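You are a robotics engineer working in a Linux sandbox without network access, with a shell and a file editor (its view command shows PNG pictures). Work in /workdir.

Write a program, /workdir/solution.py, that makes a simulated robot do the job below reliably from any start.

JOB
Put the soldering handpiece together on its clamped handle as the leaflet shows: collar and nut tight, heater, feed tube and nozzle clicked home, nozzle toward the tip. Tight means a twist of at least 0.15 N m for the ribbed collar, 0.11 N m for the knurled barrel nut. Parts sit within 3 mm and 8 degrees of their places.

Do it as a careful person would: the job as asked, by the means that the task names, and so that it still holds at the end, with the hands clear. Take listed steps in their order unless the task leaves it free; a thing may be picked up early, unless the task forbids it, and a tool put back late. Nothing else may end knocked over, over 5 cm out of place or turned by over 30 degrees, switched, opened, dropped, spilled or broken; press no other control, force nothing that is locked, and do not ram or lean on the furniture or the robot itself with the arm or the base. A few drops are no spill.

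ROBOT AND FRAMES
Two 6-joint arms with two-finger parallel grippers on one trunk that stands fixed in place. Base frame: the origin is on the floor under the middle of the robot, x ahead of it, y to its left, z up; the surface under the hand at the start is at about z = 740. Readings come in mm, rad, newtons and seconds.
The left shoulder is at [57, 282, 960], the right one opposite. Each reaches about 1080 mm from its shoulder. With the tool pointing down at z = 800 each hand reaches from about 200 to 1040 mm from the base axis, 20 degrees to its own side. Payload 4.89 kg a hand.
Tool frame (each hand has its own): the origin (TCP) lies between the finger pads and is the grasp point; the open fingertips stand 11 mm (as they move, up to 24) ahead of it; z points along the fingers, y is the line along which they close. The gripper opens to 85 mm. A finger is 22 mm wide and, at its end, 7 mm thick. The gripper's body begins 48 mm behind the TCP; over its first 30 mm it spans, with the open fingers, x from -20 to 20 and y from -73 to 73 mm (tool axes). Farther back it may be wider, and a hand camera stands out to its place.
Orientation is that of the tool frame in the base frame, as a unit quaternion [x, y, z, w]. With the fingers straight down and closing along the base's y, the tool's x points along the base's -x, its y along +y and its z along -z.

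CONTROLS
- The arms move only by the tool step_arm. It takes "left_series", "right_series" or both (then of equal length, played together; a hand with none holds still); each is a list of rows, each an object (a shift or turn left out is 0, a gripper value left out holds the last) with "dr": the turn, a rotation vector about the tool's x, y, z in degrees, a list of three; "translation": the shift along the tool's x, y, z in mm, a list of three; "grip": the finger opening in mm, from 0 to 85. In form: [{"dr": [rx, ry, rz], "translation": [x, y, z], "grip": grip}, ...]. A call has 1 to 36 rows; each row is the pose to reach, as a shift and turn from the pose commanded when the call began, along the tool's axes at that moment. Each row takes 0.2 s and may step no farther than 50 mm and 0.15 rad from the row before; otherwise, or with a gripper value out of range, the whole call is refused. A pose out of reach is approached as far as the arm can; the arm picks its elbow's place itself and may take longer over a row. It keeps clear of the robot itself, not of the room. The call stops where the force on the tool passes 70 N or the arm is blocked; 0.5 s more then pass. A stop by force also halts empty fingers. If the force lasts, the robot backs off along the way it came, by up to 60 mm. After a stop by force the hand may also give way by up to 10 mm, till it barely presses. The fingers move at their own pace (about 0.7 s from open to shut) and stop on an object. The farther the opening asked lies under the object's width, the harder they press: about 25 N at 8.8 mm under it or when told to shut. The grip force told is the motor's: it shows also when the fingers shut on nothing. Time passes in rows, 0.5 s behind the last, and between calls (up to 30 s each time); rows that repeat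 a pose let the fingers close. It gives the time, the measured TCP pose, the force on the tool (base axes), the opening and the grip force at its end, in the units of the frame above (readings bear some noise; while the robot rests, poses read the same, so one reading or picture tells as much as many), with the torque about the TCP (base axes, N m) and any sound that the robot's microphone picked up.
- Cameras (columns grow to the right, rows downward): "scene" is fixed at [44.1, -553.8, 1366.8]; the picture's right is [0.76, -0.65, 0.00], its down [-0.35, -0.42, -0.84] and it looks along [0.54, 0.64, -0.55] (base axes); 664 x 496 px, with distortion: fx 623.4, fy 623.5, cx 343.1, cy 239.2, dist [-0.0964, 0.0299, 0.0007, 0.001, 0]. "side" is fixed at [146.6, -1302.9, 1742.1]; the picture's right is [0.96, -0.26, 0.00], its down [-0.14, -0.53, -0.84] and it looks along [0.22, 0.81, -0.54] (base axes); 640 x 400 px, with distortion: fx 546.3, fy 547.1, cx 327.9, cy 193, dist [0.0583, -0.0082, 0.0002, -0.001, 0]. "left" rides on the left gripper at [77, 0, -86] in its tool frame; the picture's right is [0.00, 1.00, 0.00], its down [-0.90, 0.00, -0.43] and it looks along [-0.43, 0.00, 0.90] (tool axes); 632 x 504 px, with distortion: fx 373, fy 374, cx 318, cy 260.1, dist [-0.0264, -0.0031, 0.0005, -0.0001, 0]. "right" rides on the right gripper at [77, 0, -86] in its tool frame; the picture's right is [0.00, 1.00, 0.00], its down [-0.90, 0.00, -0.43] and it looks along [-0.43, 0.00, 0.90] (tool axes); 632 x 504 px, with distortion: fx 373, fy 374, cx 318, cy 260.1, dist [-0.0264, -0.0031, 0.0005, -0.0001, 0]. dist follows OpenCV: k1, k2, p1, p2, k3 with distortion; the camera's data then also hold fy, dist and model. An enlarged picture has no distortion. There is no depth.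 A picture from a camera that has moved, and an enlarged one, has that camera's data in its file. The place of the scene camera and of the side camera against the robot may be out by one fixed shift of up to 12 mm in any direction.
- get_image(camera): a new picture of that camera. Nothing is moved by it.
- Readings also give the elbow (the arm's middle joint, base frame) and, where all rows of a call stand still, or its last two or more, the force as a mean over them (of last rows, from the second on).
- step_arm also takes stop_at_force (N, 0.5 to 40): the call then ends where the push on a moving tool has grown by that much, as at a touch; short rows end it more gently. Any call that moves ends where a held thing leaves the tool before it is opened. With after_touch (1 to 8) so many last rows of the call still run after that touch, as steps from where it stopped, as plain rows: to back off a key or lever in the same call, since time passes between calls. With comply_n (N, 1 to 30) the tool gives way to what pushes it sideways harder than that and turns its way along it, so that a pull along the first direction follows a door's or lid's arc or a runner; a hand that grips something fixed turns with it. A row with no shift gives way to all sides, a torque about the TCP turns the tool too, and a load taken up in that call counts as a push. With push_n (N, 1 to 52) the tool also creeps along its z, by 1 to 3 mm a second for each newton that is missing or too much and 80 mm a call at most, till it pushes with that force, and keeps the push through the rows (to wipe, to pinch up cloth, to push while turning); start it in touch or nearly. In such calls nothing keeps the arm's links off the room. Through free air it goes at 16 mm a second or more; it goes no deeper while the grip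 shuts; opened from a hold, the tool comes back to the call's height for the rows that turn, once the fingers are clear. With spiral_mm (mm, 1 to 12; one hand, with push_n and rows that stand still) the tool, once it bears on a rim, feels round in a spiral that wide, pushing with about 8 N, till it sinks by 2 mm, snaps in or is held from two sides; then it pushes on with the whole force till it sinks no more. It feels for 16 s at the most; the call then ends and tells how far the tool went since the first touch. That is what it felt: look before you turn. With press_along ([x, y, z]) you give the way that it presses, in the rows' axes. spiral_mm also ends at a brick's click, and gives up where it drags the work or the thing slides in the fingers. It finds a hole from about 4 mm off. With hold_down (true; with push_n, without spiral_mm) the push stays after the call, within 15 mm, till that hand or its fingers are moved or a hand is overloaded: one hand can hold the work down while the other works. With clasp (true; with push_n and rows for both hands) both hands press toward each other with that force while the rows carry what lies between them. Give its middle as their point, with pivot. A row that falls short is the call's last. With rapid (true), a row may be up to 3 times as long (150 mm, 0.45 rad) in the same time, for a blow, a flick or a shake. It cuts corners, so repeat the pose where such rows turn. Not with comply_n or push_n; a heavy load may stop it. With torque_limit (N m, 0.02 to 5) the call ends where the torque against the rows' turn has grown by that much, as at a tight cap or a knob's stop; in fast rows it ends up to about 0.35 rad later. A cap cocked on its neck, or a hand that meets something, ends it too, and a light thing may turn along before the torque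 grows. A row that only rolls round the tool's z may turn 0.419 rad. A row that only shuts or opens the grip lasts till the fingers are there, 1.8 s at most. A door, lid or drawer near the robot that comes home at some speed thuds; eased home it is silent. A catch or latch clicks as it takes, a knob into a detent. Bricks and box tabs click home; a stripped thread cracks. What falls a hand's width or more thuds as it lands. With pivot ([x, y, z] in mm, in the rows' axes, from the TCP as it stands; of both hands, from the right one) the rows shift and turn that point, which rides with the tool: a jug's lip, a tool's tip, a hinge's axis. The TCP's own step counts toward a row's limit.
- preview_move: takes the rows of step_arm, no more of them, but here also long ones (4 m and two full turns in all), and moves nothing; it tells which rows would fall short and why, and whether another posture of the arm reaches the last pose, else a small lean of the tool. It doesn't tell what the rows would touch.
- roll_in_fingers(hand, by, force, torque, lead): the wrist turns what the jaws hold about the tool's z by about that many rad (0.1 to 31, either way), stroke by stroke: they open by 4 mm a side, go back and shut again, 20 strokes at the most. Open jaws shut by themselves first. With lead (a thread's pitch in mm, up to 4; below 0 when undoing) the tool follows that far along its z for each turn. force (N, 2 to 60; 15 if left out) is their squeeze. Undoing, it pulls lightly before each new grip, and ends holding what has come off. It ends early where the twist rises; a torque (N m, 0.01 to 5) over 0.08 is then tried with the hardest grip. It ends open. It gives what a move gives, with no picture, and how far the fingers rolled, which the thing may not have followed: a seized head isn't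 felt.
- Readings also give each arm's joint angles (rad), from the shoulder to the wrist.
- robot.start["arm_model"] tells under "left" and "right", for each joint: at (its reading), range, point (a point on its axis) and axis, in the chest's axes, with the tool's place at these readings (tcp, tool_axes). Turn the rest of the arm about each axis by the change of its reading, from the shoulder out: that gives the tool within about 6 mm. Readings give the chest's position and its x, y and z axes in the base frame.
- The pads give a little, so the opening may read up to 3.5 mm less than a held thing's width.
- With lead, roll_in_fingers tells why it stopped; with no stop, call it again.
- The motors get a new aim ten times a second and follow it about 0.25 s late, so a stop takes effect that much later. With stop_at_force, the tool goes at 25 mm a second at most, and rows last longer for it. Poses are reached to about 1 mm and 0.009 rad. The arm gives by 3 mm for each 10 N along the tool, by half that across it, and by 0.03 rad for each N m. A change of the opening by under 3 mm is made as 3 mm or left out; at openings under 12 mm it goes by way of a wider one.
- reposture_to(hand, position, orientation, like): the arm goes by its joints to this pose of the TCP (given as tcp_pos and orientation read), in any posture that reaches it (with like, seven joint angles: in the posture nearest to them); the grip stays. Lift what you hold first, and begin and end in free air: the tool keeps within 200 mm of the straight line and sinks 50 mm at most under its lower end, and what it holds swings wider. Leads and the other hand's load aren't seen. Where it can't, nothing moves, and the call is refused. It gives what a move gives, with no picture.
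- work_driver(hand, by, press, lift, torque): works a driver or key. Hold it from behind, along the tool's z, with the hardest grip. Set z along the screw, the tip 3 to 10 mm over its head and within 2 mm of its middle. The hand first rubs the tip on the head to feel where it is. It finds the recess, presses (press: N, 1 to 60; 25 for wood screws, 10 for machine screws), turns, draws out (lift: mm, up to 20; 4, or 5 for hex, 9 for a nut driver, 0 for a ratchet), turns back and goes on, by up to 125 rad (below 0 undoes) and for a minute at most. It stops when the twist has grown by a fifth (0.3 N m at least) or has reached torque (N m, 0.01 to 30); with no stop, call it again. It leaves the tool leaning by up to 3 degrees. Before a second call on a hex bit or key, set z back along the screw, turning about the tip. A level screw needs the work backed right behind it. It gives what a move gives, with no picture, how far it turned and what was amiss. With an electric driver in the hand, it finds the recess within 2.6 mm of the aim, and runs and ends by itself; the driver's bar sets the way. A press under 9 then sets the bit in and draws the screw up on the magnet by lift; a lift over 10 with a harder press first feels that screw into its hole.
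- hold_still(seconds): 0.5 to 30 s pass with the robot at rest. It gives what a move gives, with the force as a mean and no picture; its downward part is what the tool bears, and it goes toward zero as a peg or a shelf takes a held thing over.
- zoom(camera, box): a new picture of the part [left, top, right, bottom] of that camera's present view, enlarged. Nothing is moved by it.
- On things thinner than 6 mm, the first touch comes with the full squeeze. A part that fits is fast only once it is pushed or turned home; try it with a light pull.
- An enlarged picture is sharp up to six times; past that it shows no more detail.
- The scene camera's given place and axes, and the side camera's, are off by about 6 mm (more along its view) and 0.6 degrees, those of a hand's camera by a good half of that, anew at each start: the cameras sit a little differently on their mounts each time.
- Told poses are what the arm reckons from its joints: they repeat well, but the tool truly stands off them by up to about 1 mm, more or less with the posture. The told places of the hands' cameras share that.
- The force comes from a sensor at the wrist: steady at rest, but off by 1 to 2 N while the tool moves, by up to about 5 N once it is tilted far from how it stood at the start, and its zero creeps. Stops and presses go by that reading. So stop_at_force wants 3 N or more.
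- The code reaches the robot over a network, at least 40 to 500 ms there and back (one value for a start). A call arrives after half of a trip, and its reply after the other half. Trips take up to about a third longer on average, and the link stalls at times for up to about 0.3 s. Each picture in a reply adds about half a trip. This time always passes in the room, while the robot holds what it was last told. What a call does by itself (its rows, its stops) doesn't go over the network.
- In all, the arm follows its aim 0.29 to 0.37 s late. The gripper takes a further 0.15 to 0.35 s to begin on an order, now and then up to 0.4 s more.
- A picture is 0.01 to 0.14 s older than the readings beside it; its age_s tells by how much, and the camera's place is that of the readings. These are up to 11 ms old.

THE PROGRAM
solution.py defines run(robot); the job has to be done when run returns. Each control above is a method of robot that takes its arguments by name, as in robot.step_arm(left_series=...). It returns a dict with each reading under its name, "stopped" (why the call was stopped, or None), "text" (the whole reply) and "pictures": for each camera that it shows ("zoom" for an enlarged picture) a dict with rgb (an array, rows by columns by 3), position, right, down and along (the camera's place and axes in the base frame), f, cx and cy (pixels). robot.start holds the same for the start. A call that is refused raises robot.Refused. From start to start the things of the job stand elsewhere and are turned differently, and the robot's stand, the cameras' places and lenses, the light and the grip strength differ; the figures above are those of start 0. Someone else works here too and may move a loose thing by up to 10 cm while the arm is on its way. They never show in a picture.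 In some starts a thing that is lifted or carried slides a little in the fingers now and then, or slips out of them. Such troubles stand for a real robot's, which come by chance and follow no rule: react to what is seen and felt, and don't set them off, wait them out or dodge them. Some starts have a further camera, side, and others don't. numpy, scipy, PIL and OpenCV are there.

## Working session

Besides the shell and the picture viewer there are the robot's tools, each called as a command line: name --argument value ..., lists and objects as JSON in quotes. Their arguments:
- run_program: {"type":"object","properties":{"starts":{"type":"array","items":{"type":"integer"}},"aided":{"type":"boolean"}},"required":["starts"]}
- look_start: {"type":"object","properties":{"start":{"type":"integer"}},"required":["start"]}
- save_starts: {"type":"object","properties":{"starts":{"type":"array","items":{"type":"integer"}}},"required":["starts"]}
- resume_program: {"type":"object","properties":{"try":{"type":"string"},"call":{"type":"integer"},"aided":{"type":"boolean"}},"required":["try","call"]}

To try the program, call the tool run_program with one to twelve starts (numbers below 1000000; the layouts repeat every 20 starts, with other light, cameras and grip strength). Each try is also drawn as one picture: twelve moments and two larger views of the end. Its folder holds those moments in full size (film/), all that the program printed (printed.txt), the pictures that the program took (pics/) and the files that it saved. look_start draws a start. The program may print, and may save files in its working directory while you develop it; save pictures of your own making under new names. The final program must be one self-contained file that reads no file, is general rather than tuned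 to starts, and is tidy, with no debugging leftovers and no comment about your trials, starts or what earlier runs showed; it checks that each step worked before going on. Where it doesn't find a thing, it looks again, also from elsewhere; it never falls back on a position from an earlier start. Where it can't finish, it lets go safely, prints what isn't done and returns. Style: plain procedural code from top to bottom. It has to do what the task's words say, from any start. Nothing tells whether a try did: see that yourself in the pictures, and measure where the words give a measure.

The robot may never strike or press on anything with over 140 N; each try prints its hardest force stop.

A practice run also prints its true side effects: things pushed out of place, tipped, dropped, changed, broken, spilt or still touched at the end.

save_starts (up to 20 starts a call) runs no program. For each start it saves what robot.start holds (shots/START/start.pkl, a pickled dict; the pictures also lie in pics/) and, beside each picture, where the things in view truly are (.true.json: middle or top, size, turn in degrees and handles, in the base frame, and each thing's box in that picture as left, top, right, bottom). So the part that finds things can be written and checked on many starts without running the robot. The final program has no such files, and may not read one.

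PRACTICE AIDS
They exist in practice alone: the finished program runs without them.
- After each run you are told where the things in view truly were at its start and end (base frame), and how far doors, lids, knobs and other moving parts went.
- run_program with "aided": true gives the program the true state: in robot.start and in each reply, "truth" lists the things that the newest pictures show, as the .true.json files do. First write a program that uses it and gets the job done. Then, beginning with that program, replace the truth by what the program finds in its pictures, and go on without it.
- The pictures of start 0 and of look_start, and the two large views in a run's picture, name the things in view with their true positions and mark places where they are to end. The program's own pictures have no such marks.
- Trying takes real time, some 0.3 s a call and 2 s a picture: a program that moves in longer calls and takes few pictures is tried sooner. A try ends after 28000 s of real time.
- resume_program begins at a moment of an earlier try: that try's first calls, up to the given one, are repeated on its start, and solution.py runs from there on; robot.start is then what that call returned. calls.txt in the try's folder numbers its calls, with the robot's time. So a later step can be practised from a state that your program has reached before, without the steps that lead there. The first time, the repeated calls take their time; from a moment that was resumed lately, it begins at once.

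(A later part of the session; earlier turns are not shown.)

run_program --starts '[101,102,103,104,105,106,107,108,109,110,111,112]'

```text
start 101: the program ran to its end; ended at 1268 s after 487 calls; force stops 0; side effects: none; picture: runs/028_start101/film.png
truly, at the start (base frame, mm): feed bracket middle [747.0, -110.0, 744.0], turned -152.0 degrees; brass spacer middle [460.0, 154.0, 747.0], turned -122.0 degrees; soldering tip middle [600.0, 240.0, 776.0], turned 90.0 degrees; steel barrel middle [475.0, 44.0, 765.0], turned 39.0 degrees; ceramic heater middle [660.0, 240.0, 787.0], turned -90.0 degrees; ribbed collar middle [534.0, -39.0, 753.0], turned -59.0 degrees; knurled barrel nut middle [701.0, 15.0, 747.0], turned 151.0 degrees; feed tube middle [675.0, -100.0, 780.0], turned -90.0 degrees; bent nozzle middle [666.0, -160.0, 772.0], turned 0.0 degrees; orange-banded potentiometer middle [579.0, -313.0, 761.0], turned -90.0 degrees; orange-sleeved lead middle [687.0, -313.0, 760.0]; blue-banded potentiometer middle [579.0, -359.0, 761.0], turned -90.0 degrees; blue-sleeved lead middle [687.0, -359.0, 760.0]; purple-banded potentiometer middle [579.0, -405.0, 761.0], turned -90.0 degrees; purple-sleeved lead middle [687.0, -405.0, 760.0]; tub of rivets middle [921.0, 409.0, 769.0], turned -77.0 degrees
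truly, at the end (base frame, mm): feed bracket middle [610.0, 19.0, 856.0], turned -88.0 degrees; brass spacer middle [610.0, 30.0, 899.0], turned -76.0 degrees; soldering tip middle [610.0, 30.0, 935.0], turned 61.0 degrees; steel barrel middle [610.0, 30.0, 917.0], turned 37.0 degrees; ceramic heater middle [610.0, 30.0, 895.0], turned -120.0 degrees; ribbed collar middle [610.0, 30.0, 876.0], turned -91.0 degrees; knurled barrel nut middle [610.0, 30.0, 892.0], turned 106.0 degrees; feed tube middle [611.0, 3.0, 884.0], turned -44.0 degrees; bent nozzle middle [611.0, 11.0, 932.0], turned -90.0 degrees; orange-banded potentiometer middle [579.0, -313.0, 761.0], turned -90.0 degrees; blue-banded potentiometer middle [579.0, -359.0, 761.0], turned -90.0 degrees; purple-banded potentiometer middle [579.0, -405.0, 761.0], turned -90.0 degrees; red-banded potentiometer middle [579.0, -451.0, 761.0], turned -90.0 degrees; green-banded potentiometer middle [579.0, -497.0, 761.0], turned -90.0 degrees; orange-sleeved lead middle [687.0, -313.0, 760.0]; blue-sleeved lead middle [687.0, -359.0, 760.0]
#487 The handpiece is assembled.

start 102: the program ran to its end; ended at 1076 s after 425 calls; force stops 0; side effects: none; picture: runs/028_start102/film.png
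truly, at the start (base frame, mm): feed bracket middle [616.0, -229.0, 744.0], turned -106.0 degrees; brass spacer middle [487.0, 228.0, 747.0], turned 61.0 degrees; soldering tip middle [550.0, 240.0, 776.0], turned 90.0 degrees; steel barrel middle [692.0, 68.0, 765.0], turned 170.0 degrees; ceramic heater middle [610.0, 240.0, 787.0], turned -90.0 degrees; ribbed collar middle [405.0, 78.0, 753.0], turned 90.0 degrees; knurled barrel nut middle [474.0, -168.0, 747.0], turned 134.0 degrees; feed tube middle [625.0, -100.0, 780.0], turned -90.0 degrees; bent nozzle middle [617.0, -160.0, 772.0], turned 0.0 degrees; orange-sleeved lead middle [637.0, -312.0, 760.0]; blue-sleeved lead middle [637.0, -359.0, 760.0]; purple-sleeved lead middle [637.0, -404.0, 760.0]; three-way plug middle [741.0, -317.0, 745.0], turned -90.0 degrees; three-way plug middle [741.0, -354.0, 745.0], turned -90.0 degrees; orange-banded potentiometer middle [529.0, -313.0, 761.0], turned -90.0 degrees; blue-banded potentiometer middle [529.0, -359.0, 761.0], turned -90.0 degrees
truly, at the end (base frame, mm): feed bracket middle [560.0, 18.0, 856.0], turned -90.0 degrees; brass spacer middle [560.0, 30.0, 899.0], turned 36.0 degrees; soldering tip middle [560.0, 30.0, 935.0], turned 61.0 degrees; steel barrel middle [560.0, 30.0, 917.0], turned 145.0 degrees; ceramic heater middle [560.0, 30.0, 895.0], turned -120.0 degrees; ribbed collar middle [560.0, 30.0, 876.0], turned 121.0 degrees; knurled barrel nut middle [560.0, 30.0, 892.0], turned 167.0 degrees; feed tube middle [560.0, 2.0, 884.0], turned -43.0 degrees; bent nozzle middle [559.0, 10.0, 932.0], turned -88.0 degrees; orange-banded potentiometer middle [529.0, -313.0, 761.0], turned -90.0 degrees; blue-banded potentiometer middle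 [529.0, -359.0, 761.0], turned -90.0 degrees; purple-banded potentiometer middle [529.0, -405.0, 761.0], turned -90.0 degrees; red-banded potentiometer middle [529.0, -451.0, 761.0], turned -90.0 degrees; green-banded potentiometer middle [529.0, -497.0, 761.0], turned -90.0 degrees; orange-sleeved lead middle [637.0, -312.0, 760.0]; blue-sleeved lead middle [637.0, -359.0, 760.0]
#425 The handpiece is assembled.

start 103: the program ran to its end; ended at 1070 s after 472 calls; force stops 0; side effects: none; picture: runs/028_start103/film.png
truly, at the start (base frame, mm): feed bracket middle [464.0, 181.0, 744.0], turned -109.0 degrees; brass spacer middle [542.0, 9.0, 747.0], turned 95.0 degrees; soldering tip middle [550.0, 340.0, 776.0], turned 90.0 degrees; steel barrel middle [517.0, 241.0, 765.0], turned 24.0 degrees; ceramic heater middle [610.0, 340.0, 787.0], turned -90.0 degrees; ribbed collar middle [678.0, -94.0, 753.0], turned 4.0 degrees; knurled barrel nut middle [686.0, -1.0, 747.0], turned -172.0 degrees; feed tube middle [625.0, 0.0, 780.0], turned -90.0 degrees; bent nozzle middle [616.0, -60.0, 772.0], turned 0.0 degrees; orange-sleeved lead middle [637.0, -213.0, 760.0]; blue-sleeved lead middle [637.0, -259.0, 760.0]; orange-banded potentiometer middle [529.0, -213.0, 761.0], turned -90.0 degrees; three-way plug middle [740.0, -217.0, 745.0], turned -90.0 degrees; purple-sleeved lead middle [637.0, -305.0, 760.0]; blue-banded potentiometer middle [529.0, -259.0, 761.0], turned -90.0 degrees; three-way plug middle [740.0, -254.0, 745.0], turned -90.0 degrees
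truly, at the end (base frame, mm): feed bracket middle [560.0, 119.0, 856.0], turned -90.0 degrees; brass spacer middle [560.0, 130.0, 899.0], turned 158.0 degrees; soldering tip middle [560.0, 130.0, 935.0], turned 74.0 degrees; steel barrel middle [560.0, 130.0, 917.0], turned 9.0 degrees; ceramic heater middle [560.0, 130.0, 895.0], turned -105.0 degrees; ribbed collar middle [560.0, 130.0, 876.0], turned 168.0 degrees; knurled barrel nut middle [560.0, 130.0, 892.0], turned -119.0 degrees; feed tube middle [561.0, 102.0, 884.0], turned -45.0 degrees; bent nozzle middle [561.0, 111.0, 932.0], turned -92.0 degrees; red-banded potentiometer middle [529.0, -351.0, 761.0], turned -90.0 degrees; purple-banded potentiometer middle [529.0, -305.0, 761.0], turned -90.0 degrees; green-banded potentiometer middle [529.0, -397.0, 761.0], turned -90.0 degrees; blue-banded potentiometer middle [529.0, -259.0, 761.0], turned -90.0 degrees; orange-banded potentiometer middle [529.0, -213.0, 761.0], turned -90.0 degrees; red-sleeved lead middle [637.0, -350.0, 760.0]; purple-sleeved lead middle [637.0, -305.0, 760.0]
#365 Setback: the nozzle slipped out of the fingers.
#472 The handpiece is assembled.

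start 104: the program ran to its end; ended at 1653 s after 598 calls; force stops 0; side effects: none; picture: runs/028_start104/film.png
truly, at the start (base frame, mm): feed bracket middle [679.0, 53.0, 744.0], turned 54.0 degrees; brass spacer middle [666.0, -7.0, 747.0], turned 19.0 degrees; soldering tip middle [550.0, 240.0, 776.0], turned 90.0 degrees; steel barrel middle [673.0, 313.0, 765.0], turned 140.0 degrees; ceramic heater middle [610.0, 240.0, 787.0], turned -90.0 degrees; ribbed collar middle [670.0, 116.0, 753.0], turned -105.0 degrees; knurled barrel nut middle [622.0, 36.0, 747.0], turned -172.0 degrees; feed tube middle [625.0, -100.0, 780.0], turned -90.0 degrees; bent nozzle middle [616.0, -160.0, 772.0], turned 0.0 degrees; orange-sleeved lead middle [637.0, -313.0, 760.0]; orange-banded potentiometer middle [529.0, -313.0, 761.0], turned -90.0 degrees; leaflet middle [852.0, -76.0, 873.0], turned -95.0 degrees; blue-sleeved lead middle [637.0, -359.0, 760.0]; blue-banded potentiometer middle [529.0, -359.0, 761.0], turned -90.0 degrees; three-way plug middle [740.0, -317.0, 745.0], turned -90.0 degrees; purple-sleeved lead middle [637.0, -405.0, 760.0]
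truly, at the end (base frame, mm): feed bracket middle [560.0, 18.0, 856.0], turned -89.0 degrees; brass spacer middle [560.0, 30.0, 899.0], turned 21.0 degrees; soldering tip middle [560.0, 30.0, 935.0], turned 61.0 degrees; steel barrel middle [560.0, 30.0, 917.0], turned 107.0 degrees; ceramic heater middle [560.0, 30.0, 895.0], turned -126.0 degrees; ribbed collar middle [560.0, 30.0, 876.0], turned 31.0 degrees; knurled barrel nut middle [560.0, 30.0, 892.0], turned 52.0 degrees; feed tube middle [560.0, 1.0, 884.0], turned -43.0 degrees; bent nozzle middle [560.0, 10.0, 932.0], turned -93.0 degrees; orange-banded potentiometer middle [529.0, -313.0, 761.0], turned -90.0 degrees; blue-banded potentiometer middle [529.0, -359.0, 761.0], turned -90.0 degrees; purple-banded potentiometer middle [529.0, -405.0, 761.0], turned -90.0 degrees; red-banded potentiometer middle [529.0, -451.0, 761.0], turned -90.0 degrees; green-banded potentiometer middle [529.0, -497.0, 761.0], turned -90.0 degrees; orange-sleeved lead middle [637.0, -313.0, 760.0]; blue-sleeved lead middle [637.0, -359.0, 760.0]
#329 Setback: the nut lies a little elsewhere than planned.
#598 The handpiece is assembled.

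start 105: the program ran to its end; ended at 1003 s after 423 calls; force stops 0; side effects: none; picture: runs/028_start105/film.png
truly, at the start (base frame, mm): feed bracket middle [761.0, -233.0, 744.0], turned 144.0 degrees; brass spacer middle [437.0, 183.0, 747.0], turned 98.0 degrees; soldering tip middle [600.0, 240.0, 776.0], turned 90.0 degrees; steel barrel middle [426.0, -35.0, 765.0], turned -154.0 degrees; ceramic heater middle [660.0, 240.0, 787.0], turned -90.0 degrees; ribbed collar middle [672.0, 74.0, 753.0], turned 163.0 degrees; knurled barrel nut middle [430.0, -224.0, 747.0], turned 116.0 degrees; feed tube middle [675.0, -100.0, 780.0], turned -90.0 degrees; bent nozzle middle [666.0, -160.0, 772.0], turned 0.0 degrees; orange-banded potentiometer middle [579.0, -313.0, 761.0], turned -90.0 degrees; orange-sleeved lead middle [687.0, -313.0, 760.0]; blue-banded potentiometer middle [579.0, -359.0, 761.0], turned -90.0 degrees; blue-sleeved lead middle [687.0, -359.0, 760.0]; purple-banded potentiometer middle [579.0, -405.0, 761.0], turned -90.0 degrees; purple-sleeved lead middle [687.0, -405.0, 760.0]; red-banded potentiometer middle [579.0, -451.0, 761.0], turned -90.0 degrees
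truly, at the end (base frame, mm): feed bracket middle [610.0, 19.0, 856.0], turned -90.0 degrees; brass spacer middle [610.0, 30.0, 899.0], turned 70.0 degrees; soldering tip middle [610.0, 30.0, 935.0], turned 60.0 degrees; steel barrel middle [610.0, 30.0, 917.0], turned -105.0 degrees; ceramic heater middle [610.0, 30.0, 895.0], turned -119.0 degrees; ribbed collar middle [610.0, 30.0, 876.0], turned -57.0 degrees; knurled barrel nut middle [610.0, 30.0, 892.0], turned 147.0 degrees; feed tube middle [610.0, 2.0, 884.0], turned -43.0 degrees; bent nozzle middle [610.0, 11.0, 932.0], turned -90.0 degrees; orange-banded potentiometer middle [579.0, -313.0, 761.0], turned -90.0 degrees; blue-banded potentiometer middle [579.0, -359.0, 761.0], turned -90.0 degrees; purple-banded potentiometer middle [579.0, -405.0, 761.0], turned -90.0 degrees; red-banded potentiometer middle [579.0, -451.0, 761.0], turned -90.0 degrees; green-banded potentiometer middle [579.0, -497.0, 761.0], turned -90.0 degrees; orange-sleeved lead middle [687.0, -313.0, 760.0]; blue-sleeved lead middle [687.0, -359.0, 760.0]
#423 The handpiece is assembled.

start 106: the program ran to its end; ended at 903 s after 387 calls; force stops 0; side effects: none; picture: runs/028_start106/film.png
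truly, at the start (base frame, mm): feed bracket middle [676.0, 73.0, 744.0], turned 97.0 degrees; brass spacer middle [423.0, -73.0, 747.0], turned 48.0 degrees; soldering tip middle [550.0, 240.0, 776.0], turned 90.0 degrees; steel barrel middle [709.0, 131.0, 765.0], turned -118.0 degrees; ceramic heater middle [610.0, 240.0, 787.0], turned -90.0 degrees; ribbed collar middle [366.0, 0.0, 753.0], turned -105.0 degrees; knurled barrel nut middle [638.0, -244.0, 747.0], turned -106.0 degrees; feed tube middle [625.0, -100.0, 780.0], turned -90.0 degrees; bent nozzle middle [616.0, -160.0, 772.0], turned 0.0 degrees; orange-banded potentiometer middle [529.0, -313.0, 761.0], turned -90.0 degrees; orange-sleeved lead middle [637.0, -313.0, 760.0]; blue-banded potentiometer middle [529.0, -359.0, 761.0], turned -90.0 degrees; blue-sleeved lead middle [637.0, -359.0, 760.0]; purple-banded potentiometer middle [529.0, -405.0, 761.0], turned -90.0 degrees; leaflet middle [851.0, -47.0, 873.0], turned -88.0 degrees; purple-sleeved lead middle [637.0, -405.0, 760.0]
truly, at the end (base frame, mm): feed bracket middle [560.0, 18.0, 856.0], turned -89.0 degrees; soldering tip middle [560.0, 30.0, 935.0], turned 61.0 degrees; steel barrel middle [560.0, 30.0, 917.0], turned -141.0 degrees; ceramic heater middle [560.0, 30.0, 895.0], turned -120.0 degrees; ribbed collar middle [560.0, 30.0, 876.0], turned 156.0 degrees; knurled barrel nut middle [560.0, 30.0, 892.0], turned -67.0 degrees; feed tube middle [560.0, 2.0, 884.0], turned -44.0 degrees; bent nozzle middle [560.0, 11.0, 932.0], turned -92.0 degrees; orange-banded potentiometer middle [529.0, -313.0, 761.0], turned -90.0 degrees; blue-banded potentiometer middle [529.0, -359.0, 761.0], turned -90.0 degrees; purple-banded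 potentiometer middle [529.0, -405.0, 761.0], turned -90.0 degrees; red-banded potentiometer middle [529.0, -451.0, 761.0], turned -90.0 degrees; green-banded potentiometer middle [529.0, -497.0, 761.0], turned -90.0 degrees; orange-sleeved lead middle [637.0, -313.0, 760.0]; blue-sleeved lead middle [637.0, -359.0, 760.0]; purple-sleeved lead middle [637.0, -405.0, 760.0]
#387 The handpiece is assembled.

start 107: the program ran to its end; ended at 1301 s after 457 calls; force stops 0; side effects: none; picture: runs/028_start107/film.png
truly, at the start (base frame, mm): feed bracket middle [654.0, 9.0, 744.0], turned 171.0 degrees; brass spacer middle [462.0, 161.0, 747.0], turned -26.0 degrees; soldering tip middle [550.0, 240.0, 776.0], turned 90.0 degrees; steel barrel middle [337.0, -26.0, 765.0], turned -162.0 degrees; ceramic heater middle [610.0, 240.0, 787.0], turned -90.0 degrees; ribbed collar middle [568.0, -58.0, 753.0], turned 38.0 degrees; knurled barrel nut middle [681.0, 85.0, 747.0], turned -147.0 degrees; feed tube middle [625.0, -100.0, 780.0], turned -90.0 degrees; bent nozzle middle [616.0, -160.0, 772.0], turned 0.0 degrees; orange-banded potentiometer middle [529.0, -313.0, 761.0], turned -90.0 degrees; orange-sleeved lead middle [637.0, -313.0, 760.0]; blue-banded potentiometer middle [529.0, -359.0, 761.0], turned -90.0 degrees; blue-sleeved lead middle [637.0, -359.0, 760.0]; leaflet middle [833.0, 88.0, 873.0], turned -93.0 degrees; purple-banded potentiometer middle [529.0, -405.0, 761.0], turned -90.0 degrees; three-way plug middle [740.0, -317.0, 745.0], turned -90.0 degrees
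truly, at the end (base frame, mm): feed bracket middle [560.0, 18.0, 856.0], turned -90.0 degrees; brass spacer middle [560.0, 30.0, 899.0], turned -41.0 degrees; soldering tip middle [560.0, 30.0, 935.0], turned 61.0 degrees; steel barrel middle [560.0, 30.0, 917.0], turned -112.0 degrees; ceramic heater middle [560.0, 30.0, 895.0], turned -120.0 degrees; ribbed collar middle [560.0, 30.0, 876.0], turned -137.0 degrees; knurled barrel nut middle [560.0, 30.0, 892.0], turned -100.0 degrees; feed tube middle [560.0, 1.0, 884.0], turned -90.0 degrees; bent nozzle middle [560.0, 10.0, 932.0], turned -92.0 degrees; orange-banded potentiometer middle [529.0, -313.0, 761.0], turned -90.0 degrees; blue-banded potentiometer middle [529.0, -359.0, 761.0], turned -90.0 degrees; purple-banded potentiometer middle [529.0, -405.0, 761.0], turned -90.0 degrees; red-banded potentiometer middle [529.0, -451.0, 761.0], turned -90.0 degrees; green-banded potentiometer middle [529.0, -497.0, 761.0], turned -90.0 degrees; orange-sleeved lead middle [637.0, -313.0, 760.0]; blue-sleeved lead middle [637.0, -359.0, 760.0]
#457 The handpiece is assembled.

start 108: the program ran to its end; ended at 1113 s after 470 calls; force stops 0; side effects: none; picture: runs/028_start108/film.png
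truly, at the start (base frame, mm): feed bracket middle [546.0, -38.0, 744.0], turned 129.0 degrees; brass spacer middle [570.0, -99.0, 747.0], turned 131.0 degrees; soldering tip middle [600.0, 340.0, 776.0], turned 90.0 degrees; steel barrel middle [638.0, 215.0, 751.0], turned -4.0 degrees; ceramic heater middle [660.0, 340.0, 787.0], turned -90.0 degrees; ribbed collar middle [710.0, 84.0, 753.0], turned -63.0 degrees; knurled barrel nut middle [443.0, 154.0, 747.0], turned -144.0 degrees; feed tube middle [675.0, 0.0, 780.0], turned -90.0 degrees; bent nozzle middle [666.0, -60.0, 772.0], turned 0.0 degrees; orange-banded potentiometer middle [579.0, -213.0, 761.0], turned -90.0 degrees; leaflet middle [873.0, 151.0, 873.0], turned -90.0 degrees; blue-banded potentiometer middle [579.0, -259.0, 761.0], turned -90.0 degrees; orange-sleeved lead middle [687.0, -213.0, 760.0]
truly, at the end (base frame, mm): feed bracket middle [610.0, 118.0, 856.0], turned -89.0 degrees; soldering tip middle [610.0, 130.0, 935.0], turned 77.0 degrees; steel barrel middle [610.0, 130.0, 917.0], turned -118.0 degrees; ceramic heater middle [610.0, 130.0, 895.0], turned -103.0 degrees; ribbed collar middle [610.0, 130.0, 876.0], turned 166.0 degrees; knurled barrel nut middle [610.0, 130.0, 892.0], turned -82.0 degrees; feed tube middle [610.0, 102.0, 884.0], turned -43.0 degrees; bent nozzle middle [610.0, 110.0, 932.0], turned -89.0 degrees; red-banded potentiometer middle [579.0, -351.0, 761.0], turned -90.0 degrees; purple-banded potentiometer middle [579.0, -305.0, 761.0], turned -90.0 degrees; green-banded potentiometer middle [579.0, -397.0, 761.0], turned -90.0 degrees; blue-banded potentiometer middle [579.0, -259.0, 761.0], turned -90.0 degrees; orange-banded potentiometer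 middle [579.0, -213.0, 761.0], turned -90.0 degrees; red-sleeved lead middle [687.0, -350.0, 760.0]; purple-sleeved lead middle [687.0, -305.0, 760.0]; green-sleeved lead middle [687.0, -397.0, 760.0]
#289 Setback: the nut is no longer where it was.
#470 The handpiece is assembled.

start 109: the program ran to its end; ended at 1277 s after 546 calls; force stops 0; side effects: none; picture: runs/028_start109/film.png
truly, at the start (base frame, mm): feed bracket middle [556.0, -209.0, 744.0], turned -29.0 degrees; brass spacer middle [496.0, -51.0, 747.0], turned 45.0 degrees; soldering tip middle [550.0, 240.0, 776.0], turned 90.0 degrees; steel barrel middle [430.0, -52.0, 765.0], turned 5.0 degrees; ceramic heater middle [610.0, 240.0, 787.0], turned -90.0 degrees; ribbed collar middle [641.0, 108.0, 753.0], turned -56.0 degrees; knurled barrel nut middle [487.0, -140.0, 747.0], turned -14.0 degrees; feed tube middle [625.0, -100.0, 780.0], turned -90.0 degrees; bent nozzle middle [616.0, -160.0, 772.0], turned 0.0 degrees; orange-banded potentiometer middle [529.0, -313.0, 761.0], turned -90.0 degrees; orange-sleeved lead middle [637.0, -313.0, 760.0]; blue-banded potentiometer middle [529.0, -359.0, 761.0], turned -90.0 degrees; blue-sleeved lead middle [637.0, -359.0, 760.0]; purple-banded potentiometer middle [529.0, -405.0, 761.0], turned -90.0 degrees; purple-sleeved lead middle [637.0, -405.0, 760.0]; three-way plug middle [740.0, -317.0, 745.0], turned -90.0 degrees
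truly, at the end (base frame, mm): feed bracket middle [560.0, 18.0, 856.0], turned -90.0 degrees; brass spacer middle [560.0, 30.0, 899.0], turned 102.0 degrees; soldering tip middle [560.0, 30.0, 935.0], turned 60.0 degrees; steel barrel middle [560.0, 30.0, 917.0], turned 51.0 degrees; ceramic heater middle [560.0, 30.0, 895.0], turned -120.0 degrees; ribbed collar middle [560.0, 30.0, 876.0], turned 89.0 degrees; knurled barrel nut middle [560.0, 30.0, 892.0], turned 21.0 degrees; feed tube middle [560.0, 1.0, 884.0], turned -44.0 degrees; bent nozzle middle [560.0, 10.0, 932.0], turned -89.0 degrees; orange-banded potentiometer middle [529.0, -313.0, 761.0], turned -90.0 degrees; blue-banded potentiometer middle [529.0, -359.0, 761.0], turned -90.0 degrees; purple-banded potentiometer middle [529.0, -405.0, 761.0], turned -90.0 degrees; red-banded potentiometer middle [529.0, -451.0, 761.0], turned -90.0 degrees; green-banded potentiometer middle [529.0, -497.0, 761.0], turned -90.0 degrees; orange-sleeved lead middle [637.0, -313.0, 760.0]; blue-sleeved lead middle [637.0, -359.0, 760.0]
#113 Setback: the bracket slipped out of the fingers.
#546 The handpiece is assembled.

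start 110: the program ran to its end; ended at 1002 s after 454 calls; force stops 0; side effects: none; picture: runs/028_start110/film.png
truly, at the start (base frame, mm): feed bracket middle [499.0, -9.0, 744.0], turned 114.0 degrees; brass spacer middle [529.0, 359.0, 747.0], turned -151.0 degrees; soldering tip middle [650.0, 340.0, 776.0], turned 90.0 degrees; steel barrel middle [756.0, 178.0, 765.0], turned -76.0 degrees; ceramic heater middle [710.0, 340.0, 787.0], turned -90.0 degrees; ribbed collar middle [786.0, 73.0, 753.0], turned -43.0 degrees; knurled barrel nut middle [548.0, 169.0, 747.0], turned 82.0 degrees; feed tube middle [725.0, 0.0, 780.0], turned -90.0 degrees; bent nozzle middle [716.0, -60.0, 772.0], turned 0.0 degrees; orange-banded potentiometer middle [629.0, -213.0, 761.0], turned -90.0 degrees; blue-banded potentiometer middle [629.0, -259.0, 761.0], turned -90.0 degrees; orange-sleeved lead middle [737.0, -212.0, 760.0]; purple-banded potentiometer middle [629.0, -305.0, 761.0], turned -90.0 degrees; blue-sleeved lead middle [737.0, -259.0, 760.0]; red-banded potentiometer middle [629.0, -351.0, 761.0], turned -90.0 degrees; purple-sleeved lead middle [737.0, -304.0, 760.0]
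truly, at the end (base frame, mm): feed bracket middle [660.0, 119.0, 856.0], turned -89.0 degrees; brass spacer middle [660.0, 130.0, 899.0], turned -167.0 degrees; soldering tip middle [660.0, 130.0, 935.0], turned 74.0 degrees; steel barrel middle [660.0, 130.0, 917.0], turned -64.0 degrees; ceramic heater middle [660.0, 130.0, 895.0], turned -127.0 degrees; ribbed collar middle [660.0, 130.0, 876.0], turned -135.0 degrees; knurled barrel nut middle [660.0, 130.0, 892.0], turned 65.0 degrees; feed tube middle [660.0, 103.0, 884.0], turned -31.0 degrees; bent nozzle middle [660.0, 111.0, 932.0], turned -91.0 degrees; red-banded potentiometer middle [629.0, -351.0, 761.0], turned -90.0 degrees; purple-banded potentiometer middle [629.0, -305.0, 761.0], turned -90.0 degrees; blue-banded potentiometer middle [629.0, -259.0, 761.0], turned -90.0 degrees; orange-banded potentiometer middle [629.0, -213.0, 761.0], turned -90.0 degrees
#271 Setback: the nut slipped out of the fingers.
#454 The handpiece is assembled.

start 111: the program ran to its end; ended at 1044 s after 455 calls; force stops 0; side effects: none; picture: runs/028_start111/film.png
truly, at the start (base frame, mm): feed bracket middle [529.0, -138.0, 744.0], turned -57.0 degrees; brass spacer middle [776.0, 250.0, 747.0], turned -90.0 degrees; soldering tip middle [650.0, 290.0, 776.0], turned 90.0 degrees; steel barrel middle [642.0, -69.0, 765.0], turned 69.0 degrees; ceramic heater middle [710.0, 290.0, 787.0], turned -90.0 degrees; ribbed collar middle [819.0, -1.0, 753.0], turned 43.0 degrees; knurled barrel nut middle [575.0, 119.0, 747.0], turned -46.0 degrees; feed tube middle [725.0, -50.0, 780.0], turned -90.0 degrees; bent nozzle middle [716.0, -110.0, 772.0], turned 0.0 degrees; orange-banded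 potentiometer middle [629.0, -263.0, 761.0], turned -90.0 degrees; blue-banded potentiometer middle [629.0, -309.0, 761.0], turned -90.0 degrees; orange-sleeved lead middle [737.0, -263.0, 760.0]; purple-banded potentiometer middle [629.0, -355.0, 761.0], turned -90.0 degrees; blue-sleeved lead middle [737.0, -309.0, 760.0]; red-banded potentiometer middle [629.0, -401.0, 761.0], turned -90.0 degrees; purple-sleeved lead middle [737.0, -355.0, 760.0]
truly, at the end (base frame, mm): feed bracket middle [661.0, 69.0, 856.0], turned -90.0 degrees; brass spacer middle [660.0, 80.0, 899.0], turned -107.0 degrees; soldering tip middle [660.0, 80.0, 935.0], turned 73.0 degrees; steel barrel middle [660.0, 80.0, 917.0], turned 123.0 degrees; ceramic heater middle [660.0, 80.0, 895.0], turned -107.0 degrees; ribbed collar middle [660.0, 80.0, 876.0], turned 139.0 degrees; knurled barrel nut middle [660.0, 80.0, 892.0], turned -28.0 degrees; feed tube middle [661.0, 52.0, 884.0], turned -33.0 degrees; bent nozzle middle [661.0, 61.0, 932.0], turned -92.0 degrees; blue-banded potentiometer middle [629.0, -309.0, 761.0], turned -90.0 degrees; purple-banded potentiometer middle [629.0, -355.0, 761.0], turned -90.0 degrees; orange-banded potentiometer middle [629.0, -263.0, 761.0], turned -90.0 degrees; red-banded potentiometer middle [629.0, -401.0, 761.0], turned -90.0 degrees; green-banded potentiometer middle [629.0, -447.0, 761.0], turned -90.0 degrees
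#455 The handpiece is assembled.

start 112: the program ran to its end; ended at 1075 s after 451 calls; force stops 0; side effects: none; picture: runs/028_start112/film.png
truly, at the start (base frame, mm): feed bracket middle [709.0, -113.0, 744.0], turned 87.0 degrees; brass spacer middle [595.0, 19.0, 755.0], turned -17.0 degrees; soldering tip middle [550.0, 240.0, 776.0], turned 90.0 degrees; steel barrel middle [707.0, -8.0, 765.0], turned 145.0 degrees; ceramic heater middle [610.0, 240.0, 787.0], turned -90.0 degrees; ribbed collar middle [497.0, 51.0, 753.0], turned 81.0 degrees; knurled barrel nut middle [515.0, -41.0, 747.0], turned 95.0 degrees; feed tube middle [625.0, -100.0, 780.0], turned -90.0 degrees; bent nozzle middle [616.0, -160.0, 772.0], turned 0.0 degrees; orange-sleeved lead middle [637.0, -313.0, 760.0]; orange-banded potentiometer middle [529.0, -313.0, 761.0], turned -90.0 degrees; blue-sleeved lead middle [637.0, -359.0, 760.0]; blue-banded potentiometer middle [529.0, -359.0, 761.0], turned -90.0 degrees; purple-sleeved lead middle [637.0, -405.0, 760.0]; purple-banded potentiometer middle [529.0, -405.0, 761.0], turned -90.0 degrees; three-way plug middle [740.0, -317.0, 745.0], turned -90.0 degrees
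truly, at the end (base frame, mm): feed bracket middle [560.0, 19.0, 856.0], turned -89.0 degrees; brass spacer middle [560.0, 30.0, 899.0], turned -159.0 degrees; soldering tip middle [560.0, 30.0, 935.0], turned 60.0 degrees; steel barrel middle [560.0, 30.0, 917.0], turned 154.0 degrees; ceramic heater middle [560.0, 30.0, 895.0], turned -119.0 degrees; ribbed collar middle [560.0, 30.0, 876.0], turned 123.0 degrees; knurled barrel nut middle [560.0, 30.0, 892.0], turned 88.0 degrees; feed tube middle [561.0, 2.0, 884.0], turned -44.0 degrees; bent nozzle middle [561.0, 11.0, 932.0], turned -92.0 degrees; orange-banded potentiometer middle [529.0, -313.0, 761.0], turned -90.0 degrees; blue-banded potentiometer middle [529.0, -359.0, 761.0], turned -90.0 degrees; purple-banded potentiometer middle [529.0, -405.0, 761.0], turned -90.0 degrees; red-banded potentiometer middle [529.0, -451.0, 761.0], turned -90.0 degrees; green-banded potentiometer middle [529.0, -497.0, 761.0], turned -90.0 degrees; orange-sleeved lead middle [637.0, -313.0, 760.0]; blue-sleeved lead middle [637.0, -359.0, 760.0]
#451 The handpiece is assembled.
```

```bash
cd /workdir; grep -h "roll_in" runs/028_start101/log.txt | cut -c1-420; for d in runs/028_start*; do echo "$d snaps $(grep -c 'heard: .*snap' $d/log.txt) thuds $(grep -c 'thud' $d/log.txt) other: $(grep -o 'heard: [a-z, ]*' $d/log.txt | grep -v 'snap\|thud' | sort | uniq -c | tr '\n' ' ') tight: $(grep roll_in $d/log.txt | grep -o 'fingers rolled: [-0-9.]*' | cut -d' ' -f3 | tr '\n' ' ')"; done
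```

```text
   #216 t=546 roll_in_fingers {'hand': 'left', 'by': 12.5, 'torque': 0.22499999999999998, 'lead': 0.2} [610.1, 28.6, 889.6] F [-0.7, 0.1, 0.0] w 37.2 | fingers rolled: 12.497 strokes: 6
   #218 t=584 roll_in_fingers {'hand': 'left', 'by': 12.5, 'torque': 0.22499999999999998, 'lead': 0.2} [609.9, 29.3, 890.2] F [-0.1, -0.4, 0.5] w 37.2 | fingers rolled: 6.004 strokes: 5 stopped: the twist at the wrist rose to the torque asked for
   #220 t=599 roll_in_fingers {'hand': 'left', 'by': 12.5, 'torque': 0.22499999999999998, 'lead': 0.2} [609.8, 29.2, 891.9] F [0.0, 0.1, 0.2] w 37.2 | fingers rolled: 0.017 strokes: 2 stopped: the twist at the wrist rose to the torque asked for
   #368 t=945 roll_in_fingers {'hand': 'left', 'by': 12.5, 'torque': 0.165, 'lead': 0.2} [609.9, 29.1, 916.8] F [0.1, -0.4, 0.3] w 34.3 | fingers rolled: 12.497 strokes: 6
   #370 t=1004 roll_in_fingers {'hand': 'left', 'by': 12.5, 'torque': 0.165, 'lead': 0.2} [609.8, 28.8, 917.4] F [-0.1, 0.2, -0.2] w 34.3 | fingers rolled: 11.886 strokes: 7 stopped: the twist at the wrist rose to the torque asked for
   #372 t=1018 roll_in_fingers {'hand': 'left', 'by': 12.5, 'torque': 0.165, 'lead': 0.2} [609.3, 29.3, 918.7] F [-0.2, -0.5, -0.6] w 34.3 | fingers rolled: 0.017 strokes: 2 stopped: the twist at the wrist rose to the torque asked for
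runs/028_start101 snaps 4 thuds 0 other:       1 heard: pop  tight: 12.497 6.004 0.017 12.497 11.886 0.017 
runs/028_start102 snaps 3 thuds 0 other:  tight: 12.497 6.353 0.506 0.506 3.194 0.017 12.497 12.497 0.262 
runs/028_start103 snaps 3 thuds 0 other:  tight: 12.497 6.842 0.0 12.497 11.886 0.017 
runs/028_start104 snaps 8 thuds 0 other:       5 heard: pop  tight: 12.497 6.318 6.929 0.96 3.281 3.543 0.471 0.471 3.805 0.0 12.497 12.497 0.157 
runs/028_start105 snaps 3 thuds 0 other:  tight: 12.497 6.789 0.017 12.497 12.497 0.017 
runs/028_start106 snaps 3 thuds 0 other:  tight: 12.497 6.336 0.017 12.497 11.886 0.14 
runs/028_start107 snaps 3 thuds 0 other:  tight: 12.497 6.615 0.262 12.497 12.182 0.14 
runs/028_start108 snaps 3 thuds 0 other:  tight: 12.497 6.545 0.0 12.497 11.886 0.017 
runs/028_start109 snaps 3 thuds 1 other:  tight: 12.497 6.318 0.0 12.497 11.868 0.017 
runs/028_start110 snaps 3 thuds 0 other:  tight: 12.497 6.824 0.0 12.497 12.497 0.14 
runs/028_start111 snaps 4 thuds 0 other:       1 heard: pop  tight: 12.497 6.405 0.0 12.497 12.497 0.017 
runs/028_start112 snaps 4 thuds 0 other:       1 heard: pop  tight: 12.497 6.353 0.017 12.497 11.886 0.017 
```

View /workdir/runs/028_start104/film.png

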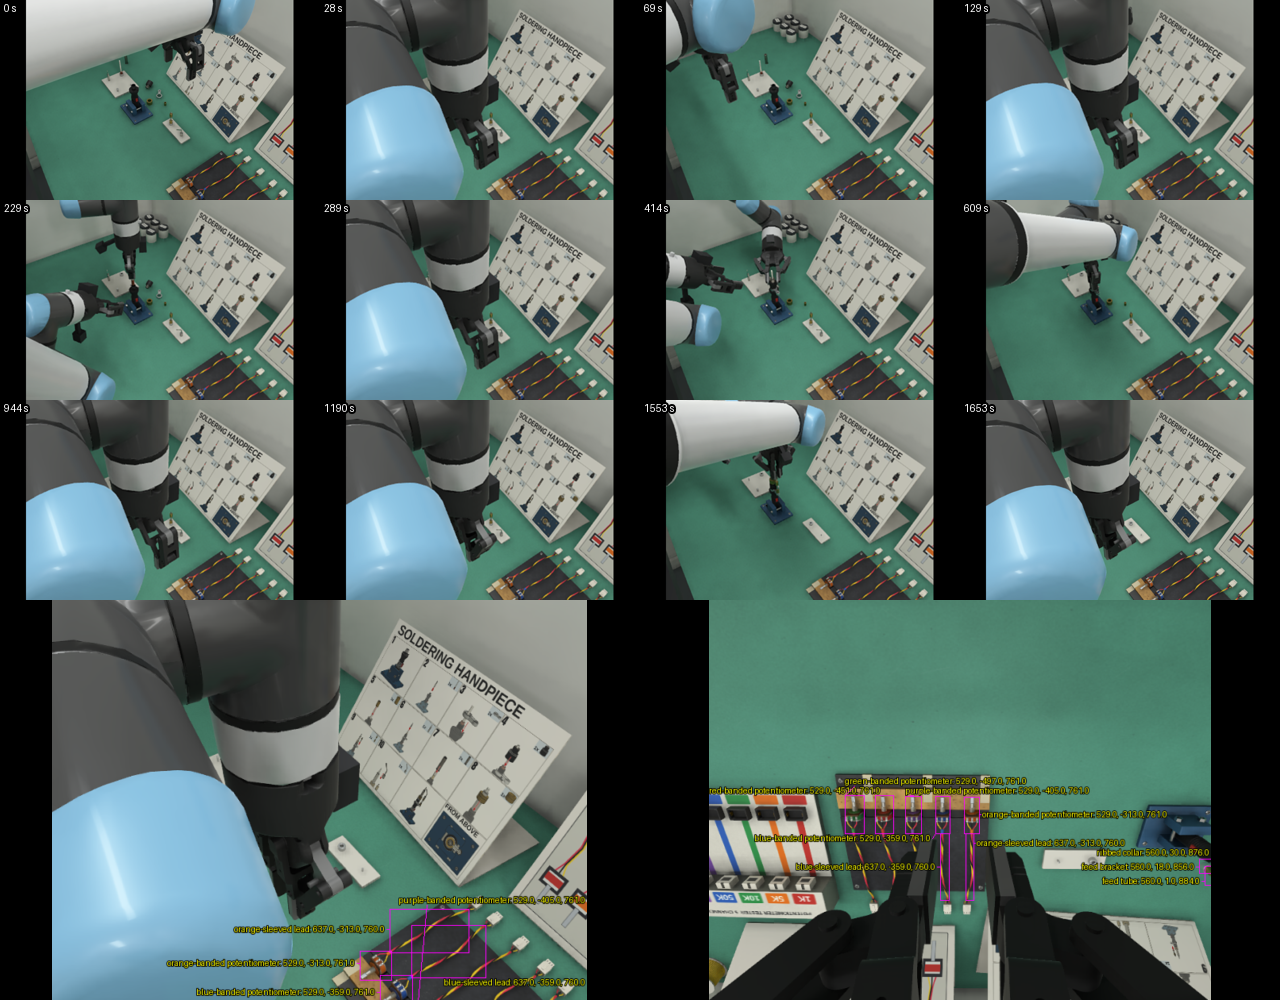

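```bash
cd /workdir && grep -h "roll_in\|^way collar\|examine collar" runs/028_start104/log.txt | head -16| sed "s/{'hand.*0.2}//" | cut -c1-230; echo; grep -h "roll_in\|^way collar\|examine collar" runs/028_start102/log.txt | head -9 | sed "s/{'hand.*0.2}//" | cut -c1-230; echo; grep  "^way nozzle\|examine nozzle\|pressed nozzle\|heard: pop" runs/028_start104/log.txt | cut -c1-150
```

```text
way collar stage left 2.6 slant 0 0 [-11.46   0.    11.83] 39 39 over -107 spin 0
way collar fit left 2.7 slant 40 70 [-14.46   0.    23.98] 39 36 over 0 spin 0
examine collar 0.69 [1.7  0.79 0.03] [ 0.19 -0.13  1.97  0.24  0.31 -0.  ] over -0.4
   #209 t=509 roll_in_fingers  [560.1, 29.6, 890.1] F [-0.1, -0.1, -0.4] w 38.1 | fingers rolled: 12.497 strokes: 6
   #211 t=547 roll_in_fingers  [560.8, 29.7, 890.6] F [-0.5, -0.2, -0.2] w 37.6 | fingers rolled: 6.318 strokes: 5 stopped: the twist at the wrist rose to the torque asked for
   #213 t=609 roll_in_fingers  [559.7, 30.1, 892.0] F [-0.5, -0.5, -0.3] w 37.6 | fingers rolled: 6.929 strokes: 8
   #215 t=628 roll_in_fingers  [559.6, 29.1, 892.1] F [-0.3, -0.5, -0.2] w 37.6 | fingers rolled: 0.96 strokes: 2 stopped: the twist at the wrist rose to the torque asked for
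   #217 t=657 roll_in_fingers  [559.2, 29.6, 892.2] F [-0.2, -0.2, -0.2] w 37.6 | fingers rolled: 3.281 strokes: 4 stopped: the twist at the wrist rose to the torque asked for
examine collar 0.70 [ 0.16 -2.28 -0.56] [ 0.06  0.05 -2.43  0.05  0.28  0.  ] over -4.8
   #227 t=714 roll_in_fingers  [560.5, 30.0, 892.3] F [-0.6, -0.5, -0.4] w 36.8 | fingers rolled: 3.543 strokes: 5 stopped: the twist at the wrist rose to the torque asked for
   #229 t=731 roll_in_fingers  [559.8, 29.8, 892.4] F [-0.6, -0.4, -0.4] w 36.8 | fingers rolled: 0.471 strokes: 2 stopped: the twist at the wrist rose to the torque asked for
   #231 t=747 roll_in_fingers  [560.0, 29.8, 892.3] F [-0.6, -0.2, -0.3] w 36.8 | fingers rolled: 0.471 strokes: 2 stopped: the twist at the wrist rose to the torque asked for
   #233 t=804 roll_in_fingers  [560.7, 30.4, 892.0] F [-0.6, -0.5, -0.2] w 36.8 | fingers rolled: 3.805 strokes: 7 stopped: the twist at the wrist rose to the torque asked for
   #235 t=820 roll_in_fingers  [560.0, 29.4, 891.8] F [-0.1, -0.5, 0.0] w 36.5 | fingers rolled: 0.0 strokes: 2 stopped: the twist at the wrist rose to the torque asked for
examine collar 0.67 [ 0.28 -2.34 -0.83] [ 0.06 -0.04 -2.43 -0.06  0.33  0.  ] over -4.8
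   #373 t=1124 roll_in_fingers  [560.0, 30.0, 918.6] F [-0.1, 0.1, -0.3] w 34.7 | fingers rolled: 12.497 strokes: 6

way collar fit left 2.8 slant 40 70 [14.46  0.   23.98] 39 36 over 0 spin 0
examine collar 0.69 [ 0.12  1.85 -0.01] [-0.01  0.05  2.17 -0.18  0.2   0.  ] over -0.2
   #192 t=427 roll_in_fingers  [559.8, 30.8, 889.0] F [-0.8, 0.4, -0.7] w 37.9 | fingers rolled: 12.497 strokes: 6
   #194 t=465 roll_in_fingers  [559.5, 31.0, 891.2] F [-0.4, 1.0, -0.3] w 37.7 | fingers rolled: 6.353 strokes: 5 stopped: the twist at the wrist rose to the torque asked for
   #196 t=482 roll_in_fingers  [559.8, 30.9, 891.1] F [-0.9, 0.6, -0.1] w 37.7 | fingers rolled: 0.506 strokes: 2 stopped: the twist at the wrist rose to the torque asked for
   #198 t=497 roll_in_fingers  [559.2, 29.7, 891.2] F [-0.3, 0.6, -0.2] w 37.7 | fingers rolled: 0.506 strokes: 2 stopped: the twist at the wrist rose to the torque asked for
   #200 t=535 roll_in_fingers  [559.0, 30.9, 891.5] F [-0.2, 0.5, 0.0] w 37.7 | fingers rolled: 3.194 strokes: 5 stopped: the twist at the wrist rose to the torque asked for
examine collar 0.67 [ 0.67 -0.98 -0.93] [-0.04  0.1  -2.66  0.18  0.74  0.  ] over -5.0
   #210 t=568 roll_in_fingers  [559.3, 30.7, 891.7] F [-0.9, 0.0, 0.0] w 36.7 | fingers rolled: 0.017 strokes: 2 stopped: the twist at the wrist rose to the torque asked for

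way nozzle fit right 0.9 slant 0 0 [ 3.   0.  29.9] 24 21 over 0 spin 0
pressed nozzle -3.4 {'nozzle', 'tube', 'heater'}
examine nozzle 0.63 [-0.02 -2.22 -0.93] [-0.64  0.55  0.95  0.04 -0.37 -2.13] over 0.9
way nozzle fit right 0.9 slant 0 0 [-3.   0.  29.9] 21 21 over 0 spin 0
   #449 t=1345 step_arm {'right_series': 36, 'stop_at_force': 25} [557.7, -1.6, 1012.3] F [-0.4, -0.3, -0.5] w 10.4 | heard: pop
pressed nozzle -4.1 {'nozzle', 'tube', 'heater'}
examine nozzle 0.61 [-0.38 -2.41 -0.81] [-0.45  0.51  0.85 -0.13 -0.22 -1.61] over 0.9
way nozzle fit right 0.9 slant 0 0 [-3.   0.  29.9] 21 21 over 0 spin 0
   #486 t=1412 step_arm {'right_series': 36, 'stop_at_force': 25} [557.6, -0.8, 1011.6] F [-0.4, -0.1, -0.3] w 10.4 | heard: pop
pressed nozzle -3.7 {'nozzle', 'tube', 'heater'}
examine nozzle 0.62 [-0.49 -2.28 -0.57] [-0.42  0.46  0.93 -0.33 -0.19 -1.93] over 0.9
way nozzle fit right 0.9 slant 0 0 [-3.   0.  29.9] 21 21 over 0 spin 0
   #517 t=1472 step_arm {'right_series': 36, 'stop_at_force': 25} [557.6, -1.2, 1012.0] F [-0.9, -0.1, -0.2] w 10.4 | heard: pop
pressed nozzle -3.0 {'nozzle', 'tube', 'heater'}
examine nozzle 0.63 [-0.33 -2.4  -0.97] [-0.32  0.5   0.83 -0.06  0.37  0.67] over 0.8
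way nozzle fit right 1.0 slant 0 0 [-3.   0.  29.9] 21 21 over 0 spin 0
   #544 t=1532 step_arm {'right_series': 36, 'stop_at_force': 25} [558.4, -1.5, 1012.1] F [-0.7, -0.3, -0.5] w 10.4 | heard: pop
pressed nozzle -2.9 {'nozzle', 'tube', 'heater'}
examine nozzle 0.66 [-0.44 -2.19 -0.93] [-0.36  0.3   0.92 -0.31 -0.3   1.17] over 0.9
way nozzle fit right 0.9 slant 0 0 [-3.   0.  29.9] 21 21 over 0 spin 0
   #571 t=1601 step_arm {'right_series': 36, 'stop_at_force': 25} [557.3, -1.4, 1012.3] F [-0.8, 0.0, -0.3] w 10.4 | heard: pop
pressed nozzle -0.1 {'nozzle', 'tube', 'heater'}
examine nozzle 0.64 [-0.12 -2.22 -1.13] [-0.25  0.29  1.01 -0.35 -0.26 -1.43] over 1.0
```

```bash
cd /workdir && for s in 101 111 112; do echo $s; grep  "^way nozzle\|examine nozzle\|pressed nozzle\|heard: pop" runs/028_start$s/log.txt | cut -c1-150; done; for d in runs/028_start*; do grep "examine nozzle" $d/log.txt | tail -1; done
```

```text
101
way nozzle fit right 1.1 slant 1 0 [ 3.   0.  29.9] 24 21 over 0 spin 0
pressed nozzle -0.3 {'heater', 'tube', 'nozzle'}
examine nozzle 0.62 [ 0.21 -1.21 -0.22] [ 0.43 -0.3   0.35  0.01  0.07  2.4 ] over 0.3
way nozzle fit right 1.2 slant 10 10 [ 1.65  0.   31.26] 21 21 over 0 spin 0
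   #449 t=1199 step_arm {'right_series': 36, 'stop_at_force': 25} [608.9, -1.7, 1012.1] F [-1.2, 0.2, -2.3] w 10.3 | heard: pop
pressed nozzle -0.1 {'heater', 'tube', 'nozzle'}
examine nozzle 0.64 [ 0.48 -1.1  -0.01] [ 0.37 -0.47  0.34  0.21 -0.13 -0.41] over 0.3
111
way nozzle fit right 1.8 slant 2 0 [ 3.   0.  29.9] 24 21 over 0 spin 0
pressed nozzle -1.8 {'tube', 'nozzle', 'heater'}
examine nozzle 0.53 [-0.05 -1.84 -0.28] [ 0.06 -0.74  0.61 -0.13  0.12  0.26] over 0.6
way nozzle fit left 1.7 slant 0 0 [ 6.   0.  29.9] 21 21 over 0 spin 0
   #428 t=992 step_arm {'left_series': 36, 'stop_at_force': 25} [662.8, 47.4, 1010.1] F [1.6, 0.1, -0.6] w 10.4 | heard: pop
pressed nozzle -2.8 {'tube', 'nozzle', 'heater'}
examine nozzle 0.62 [0.79 0.93 0.53] [-0.24 -0.23  0.3   0.06 -0.06 -0.01] over 0.3
112
way nozzle fit right 0.9 slant 0 0 [ 3.   0.  29.9] 24 21 over 0 spin 0
pressed nozzle -0.2 {'tube', 'heater', 'nozzle'}
examine nozzle 0.67 [ 0.32  0.84 -0.56] [ 0.24 -0.17  0.71 -0.31  0.44  1.16] over 0.7
way nozzle fit left 1.0 slant 1 0 [ 3.   0.  29.9] 21 21 over 0 spin 0
   #418 t=1021 step_arm {'left_series': 36, 'stop_at_force': 25} [560.7, -0.3, 1010.4] F [0.9, 0.6, -0.5] w 10.4 | heard: pop
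pressed nozzle -0.4 {'tube', 'heater', 'nozzle'}
examine nozzle 0.63 [ 0.91  0.04 -1.33] [-0.36 -0.37  1.    0.05 -0.21  0.72] over 1.0
examine nozzle 0.64 [ 0.48 -1.1  -0.01] [ 0.37 -0.47  0.34  0.21 -0.13 -0.41] over 0.3
examine nozzle 0.70 [ 0.26 -0.98 -1.34] [-0.22  0.21  0.58 -0.09 -0.1   0.27] over 0.6
examine nozzle 0.65 [-0.04 -0.64 -0.04] [ 0.21 -0.23  0.75  0.08 -0.21  0.66] over 0.7
examine nozzle 0.64 [-0.12 -2.22 -1.13] [-0.25  0.29  1.01 -0.35 -0.26 -1.43] over 1.0
examine nozzle 0.63 [-0.09 -0.94 -1.48] [ 0.58 -0.41  0.95  0.24 -0.09  2.15] over 1.0
examine nozzle 0.63 [ 0.91  0.28 -1.01] [ 0.08 -0.02  0.66  0.15 -0.17  2.67] over 0.7
examine nozzle 0.69 [ 0.88 -1.64 -1.13] [-0.13  0.13  1.1  -0.23 -0.3   0.3 ] over 1.1
examine nozzle 0.63 [ 0.97  0.66 -0.82] [-0.14 -0.06  0.76  0.33 -0.24  1.11] over 0.8
examine nozzle 0.73 [ 0.05 -0.   -1.12] [-0.24  0.19  0.71  0.27  0.05  0.24] over 0.7
examine nozzle 0.60 [ 0.15 -1.   -0.92] [ 0.65 -0.37  0.78  0.16 -0.35  1.61] over 0.8
examine nozzle 0.62 [0.79 0.93 0.53] [-0.24 -0.23  0.3   0.06 -0.06 -0.01] over 0.3
examine nozzle 0.63 [ 0.91  0.04 -1.33] [-0.36 -0.37  1.    0.05 -0.21  0.72] over 1.0
```

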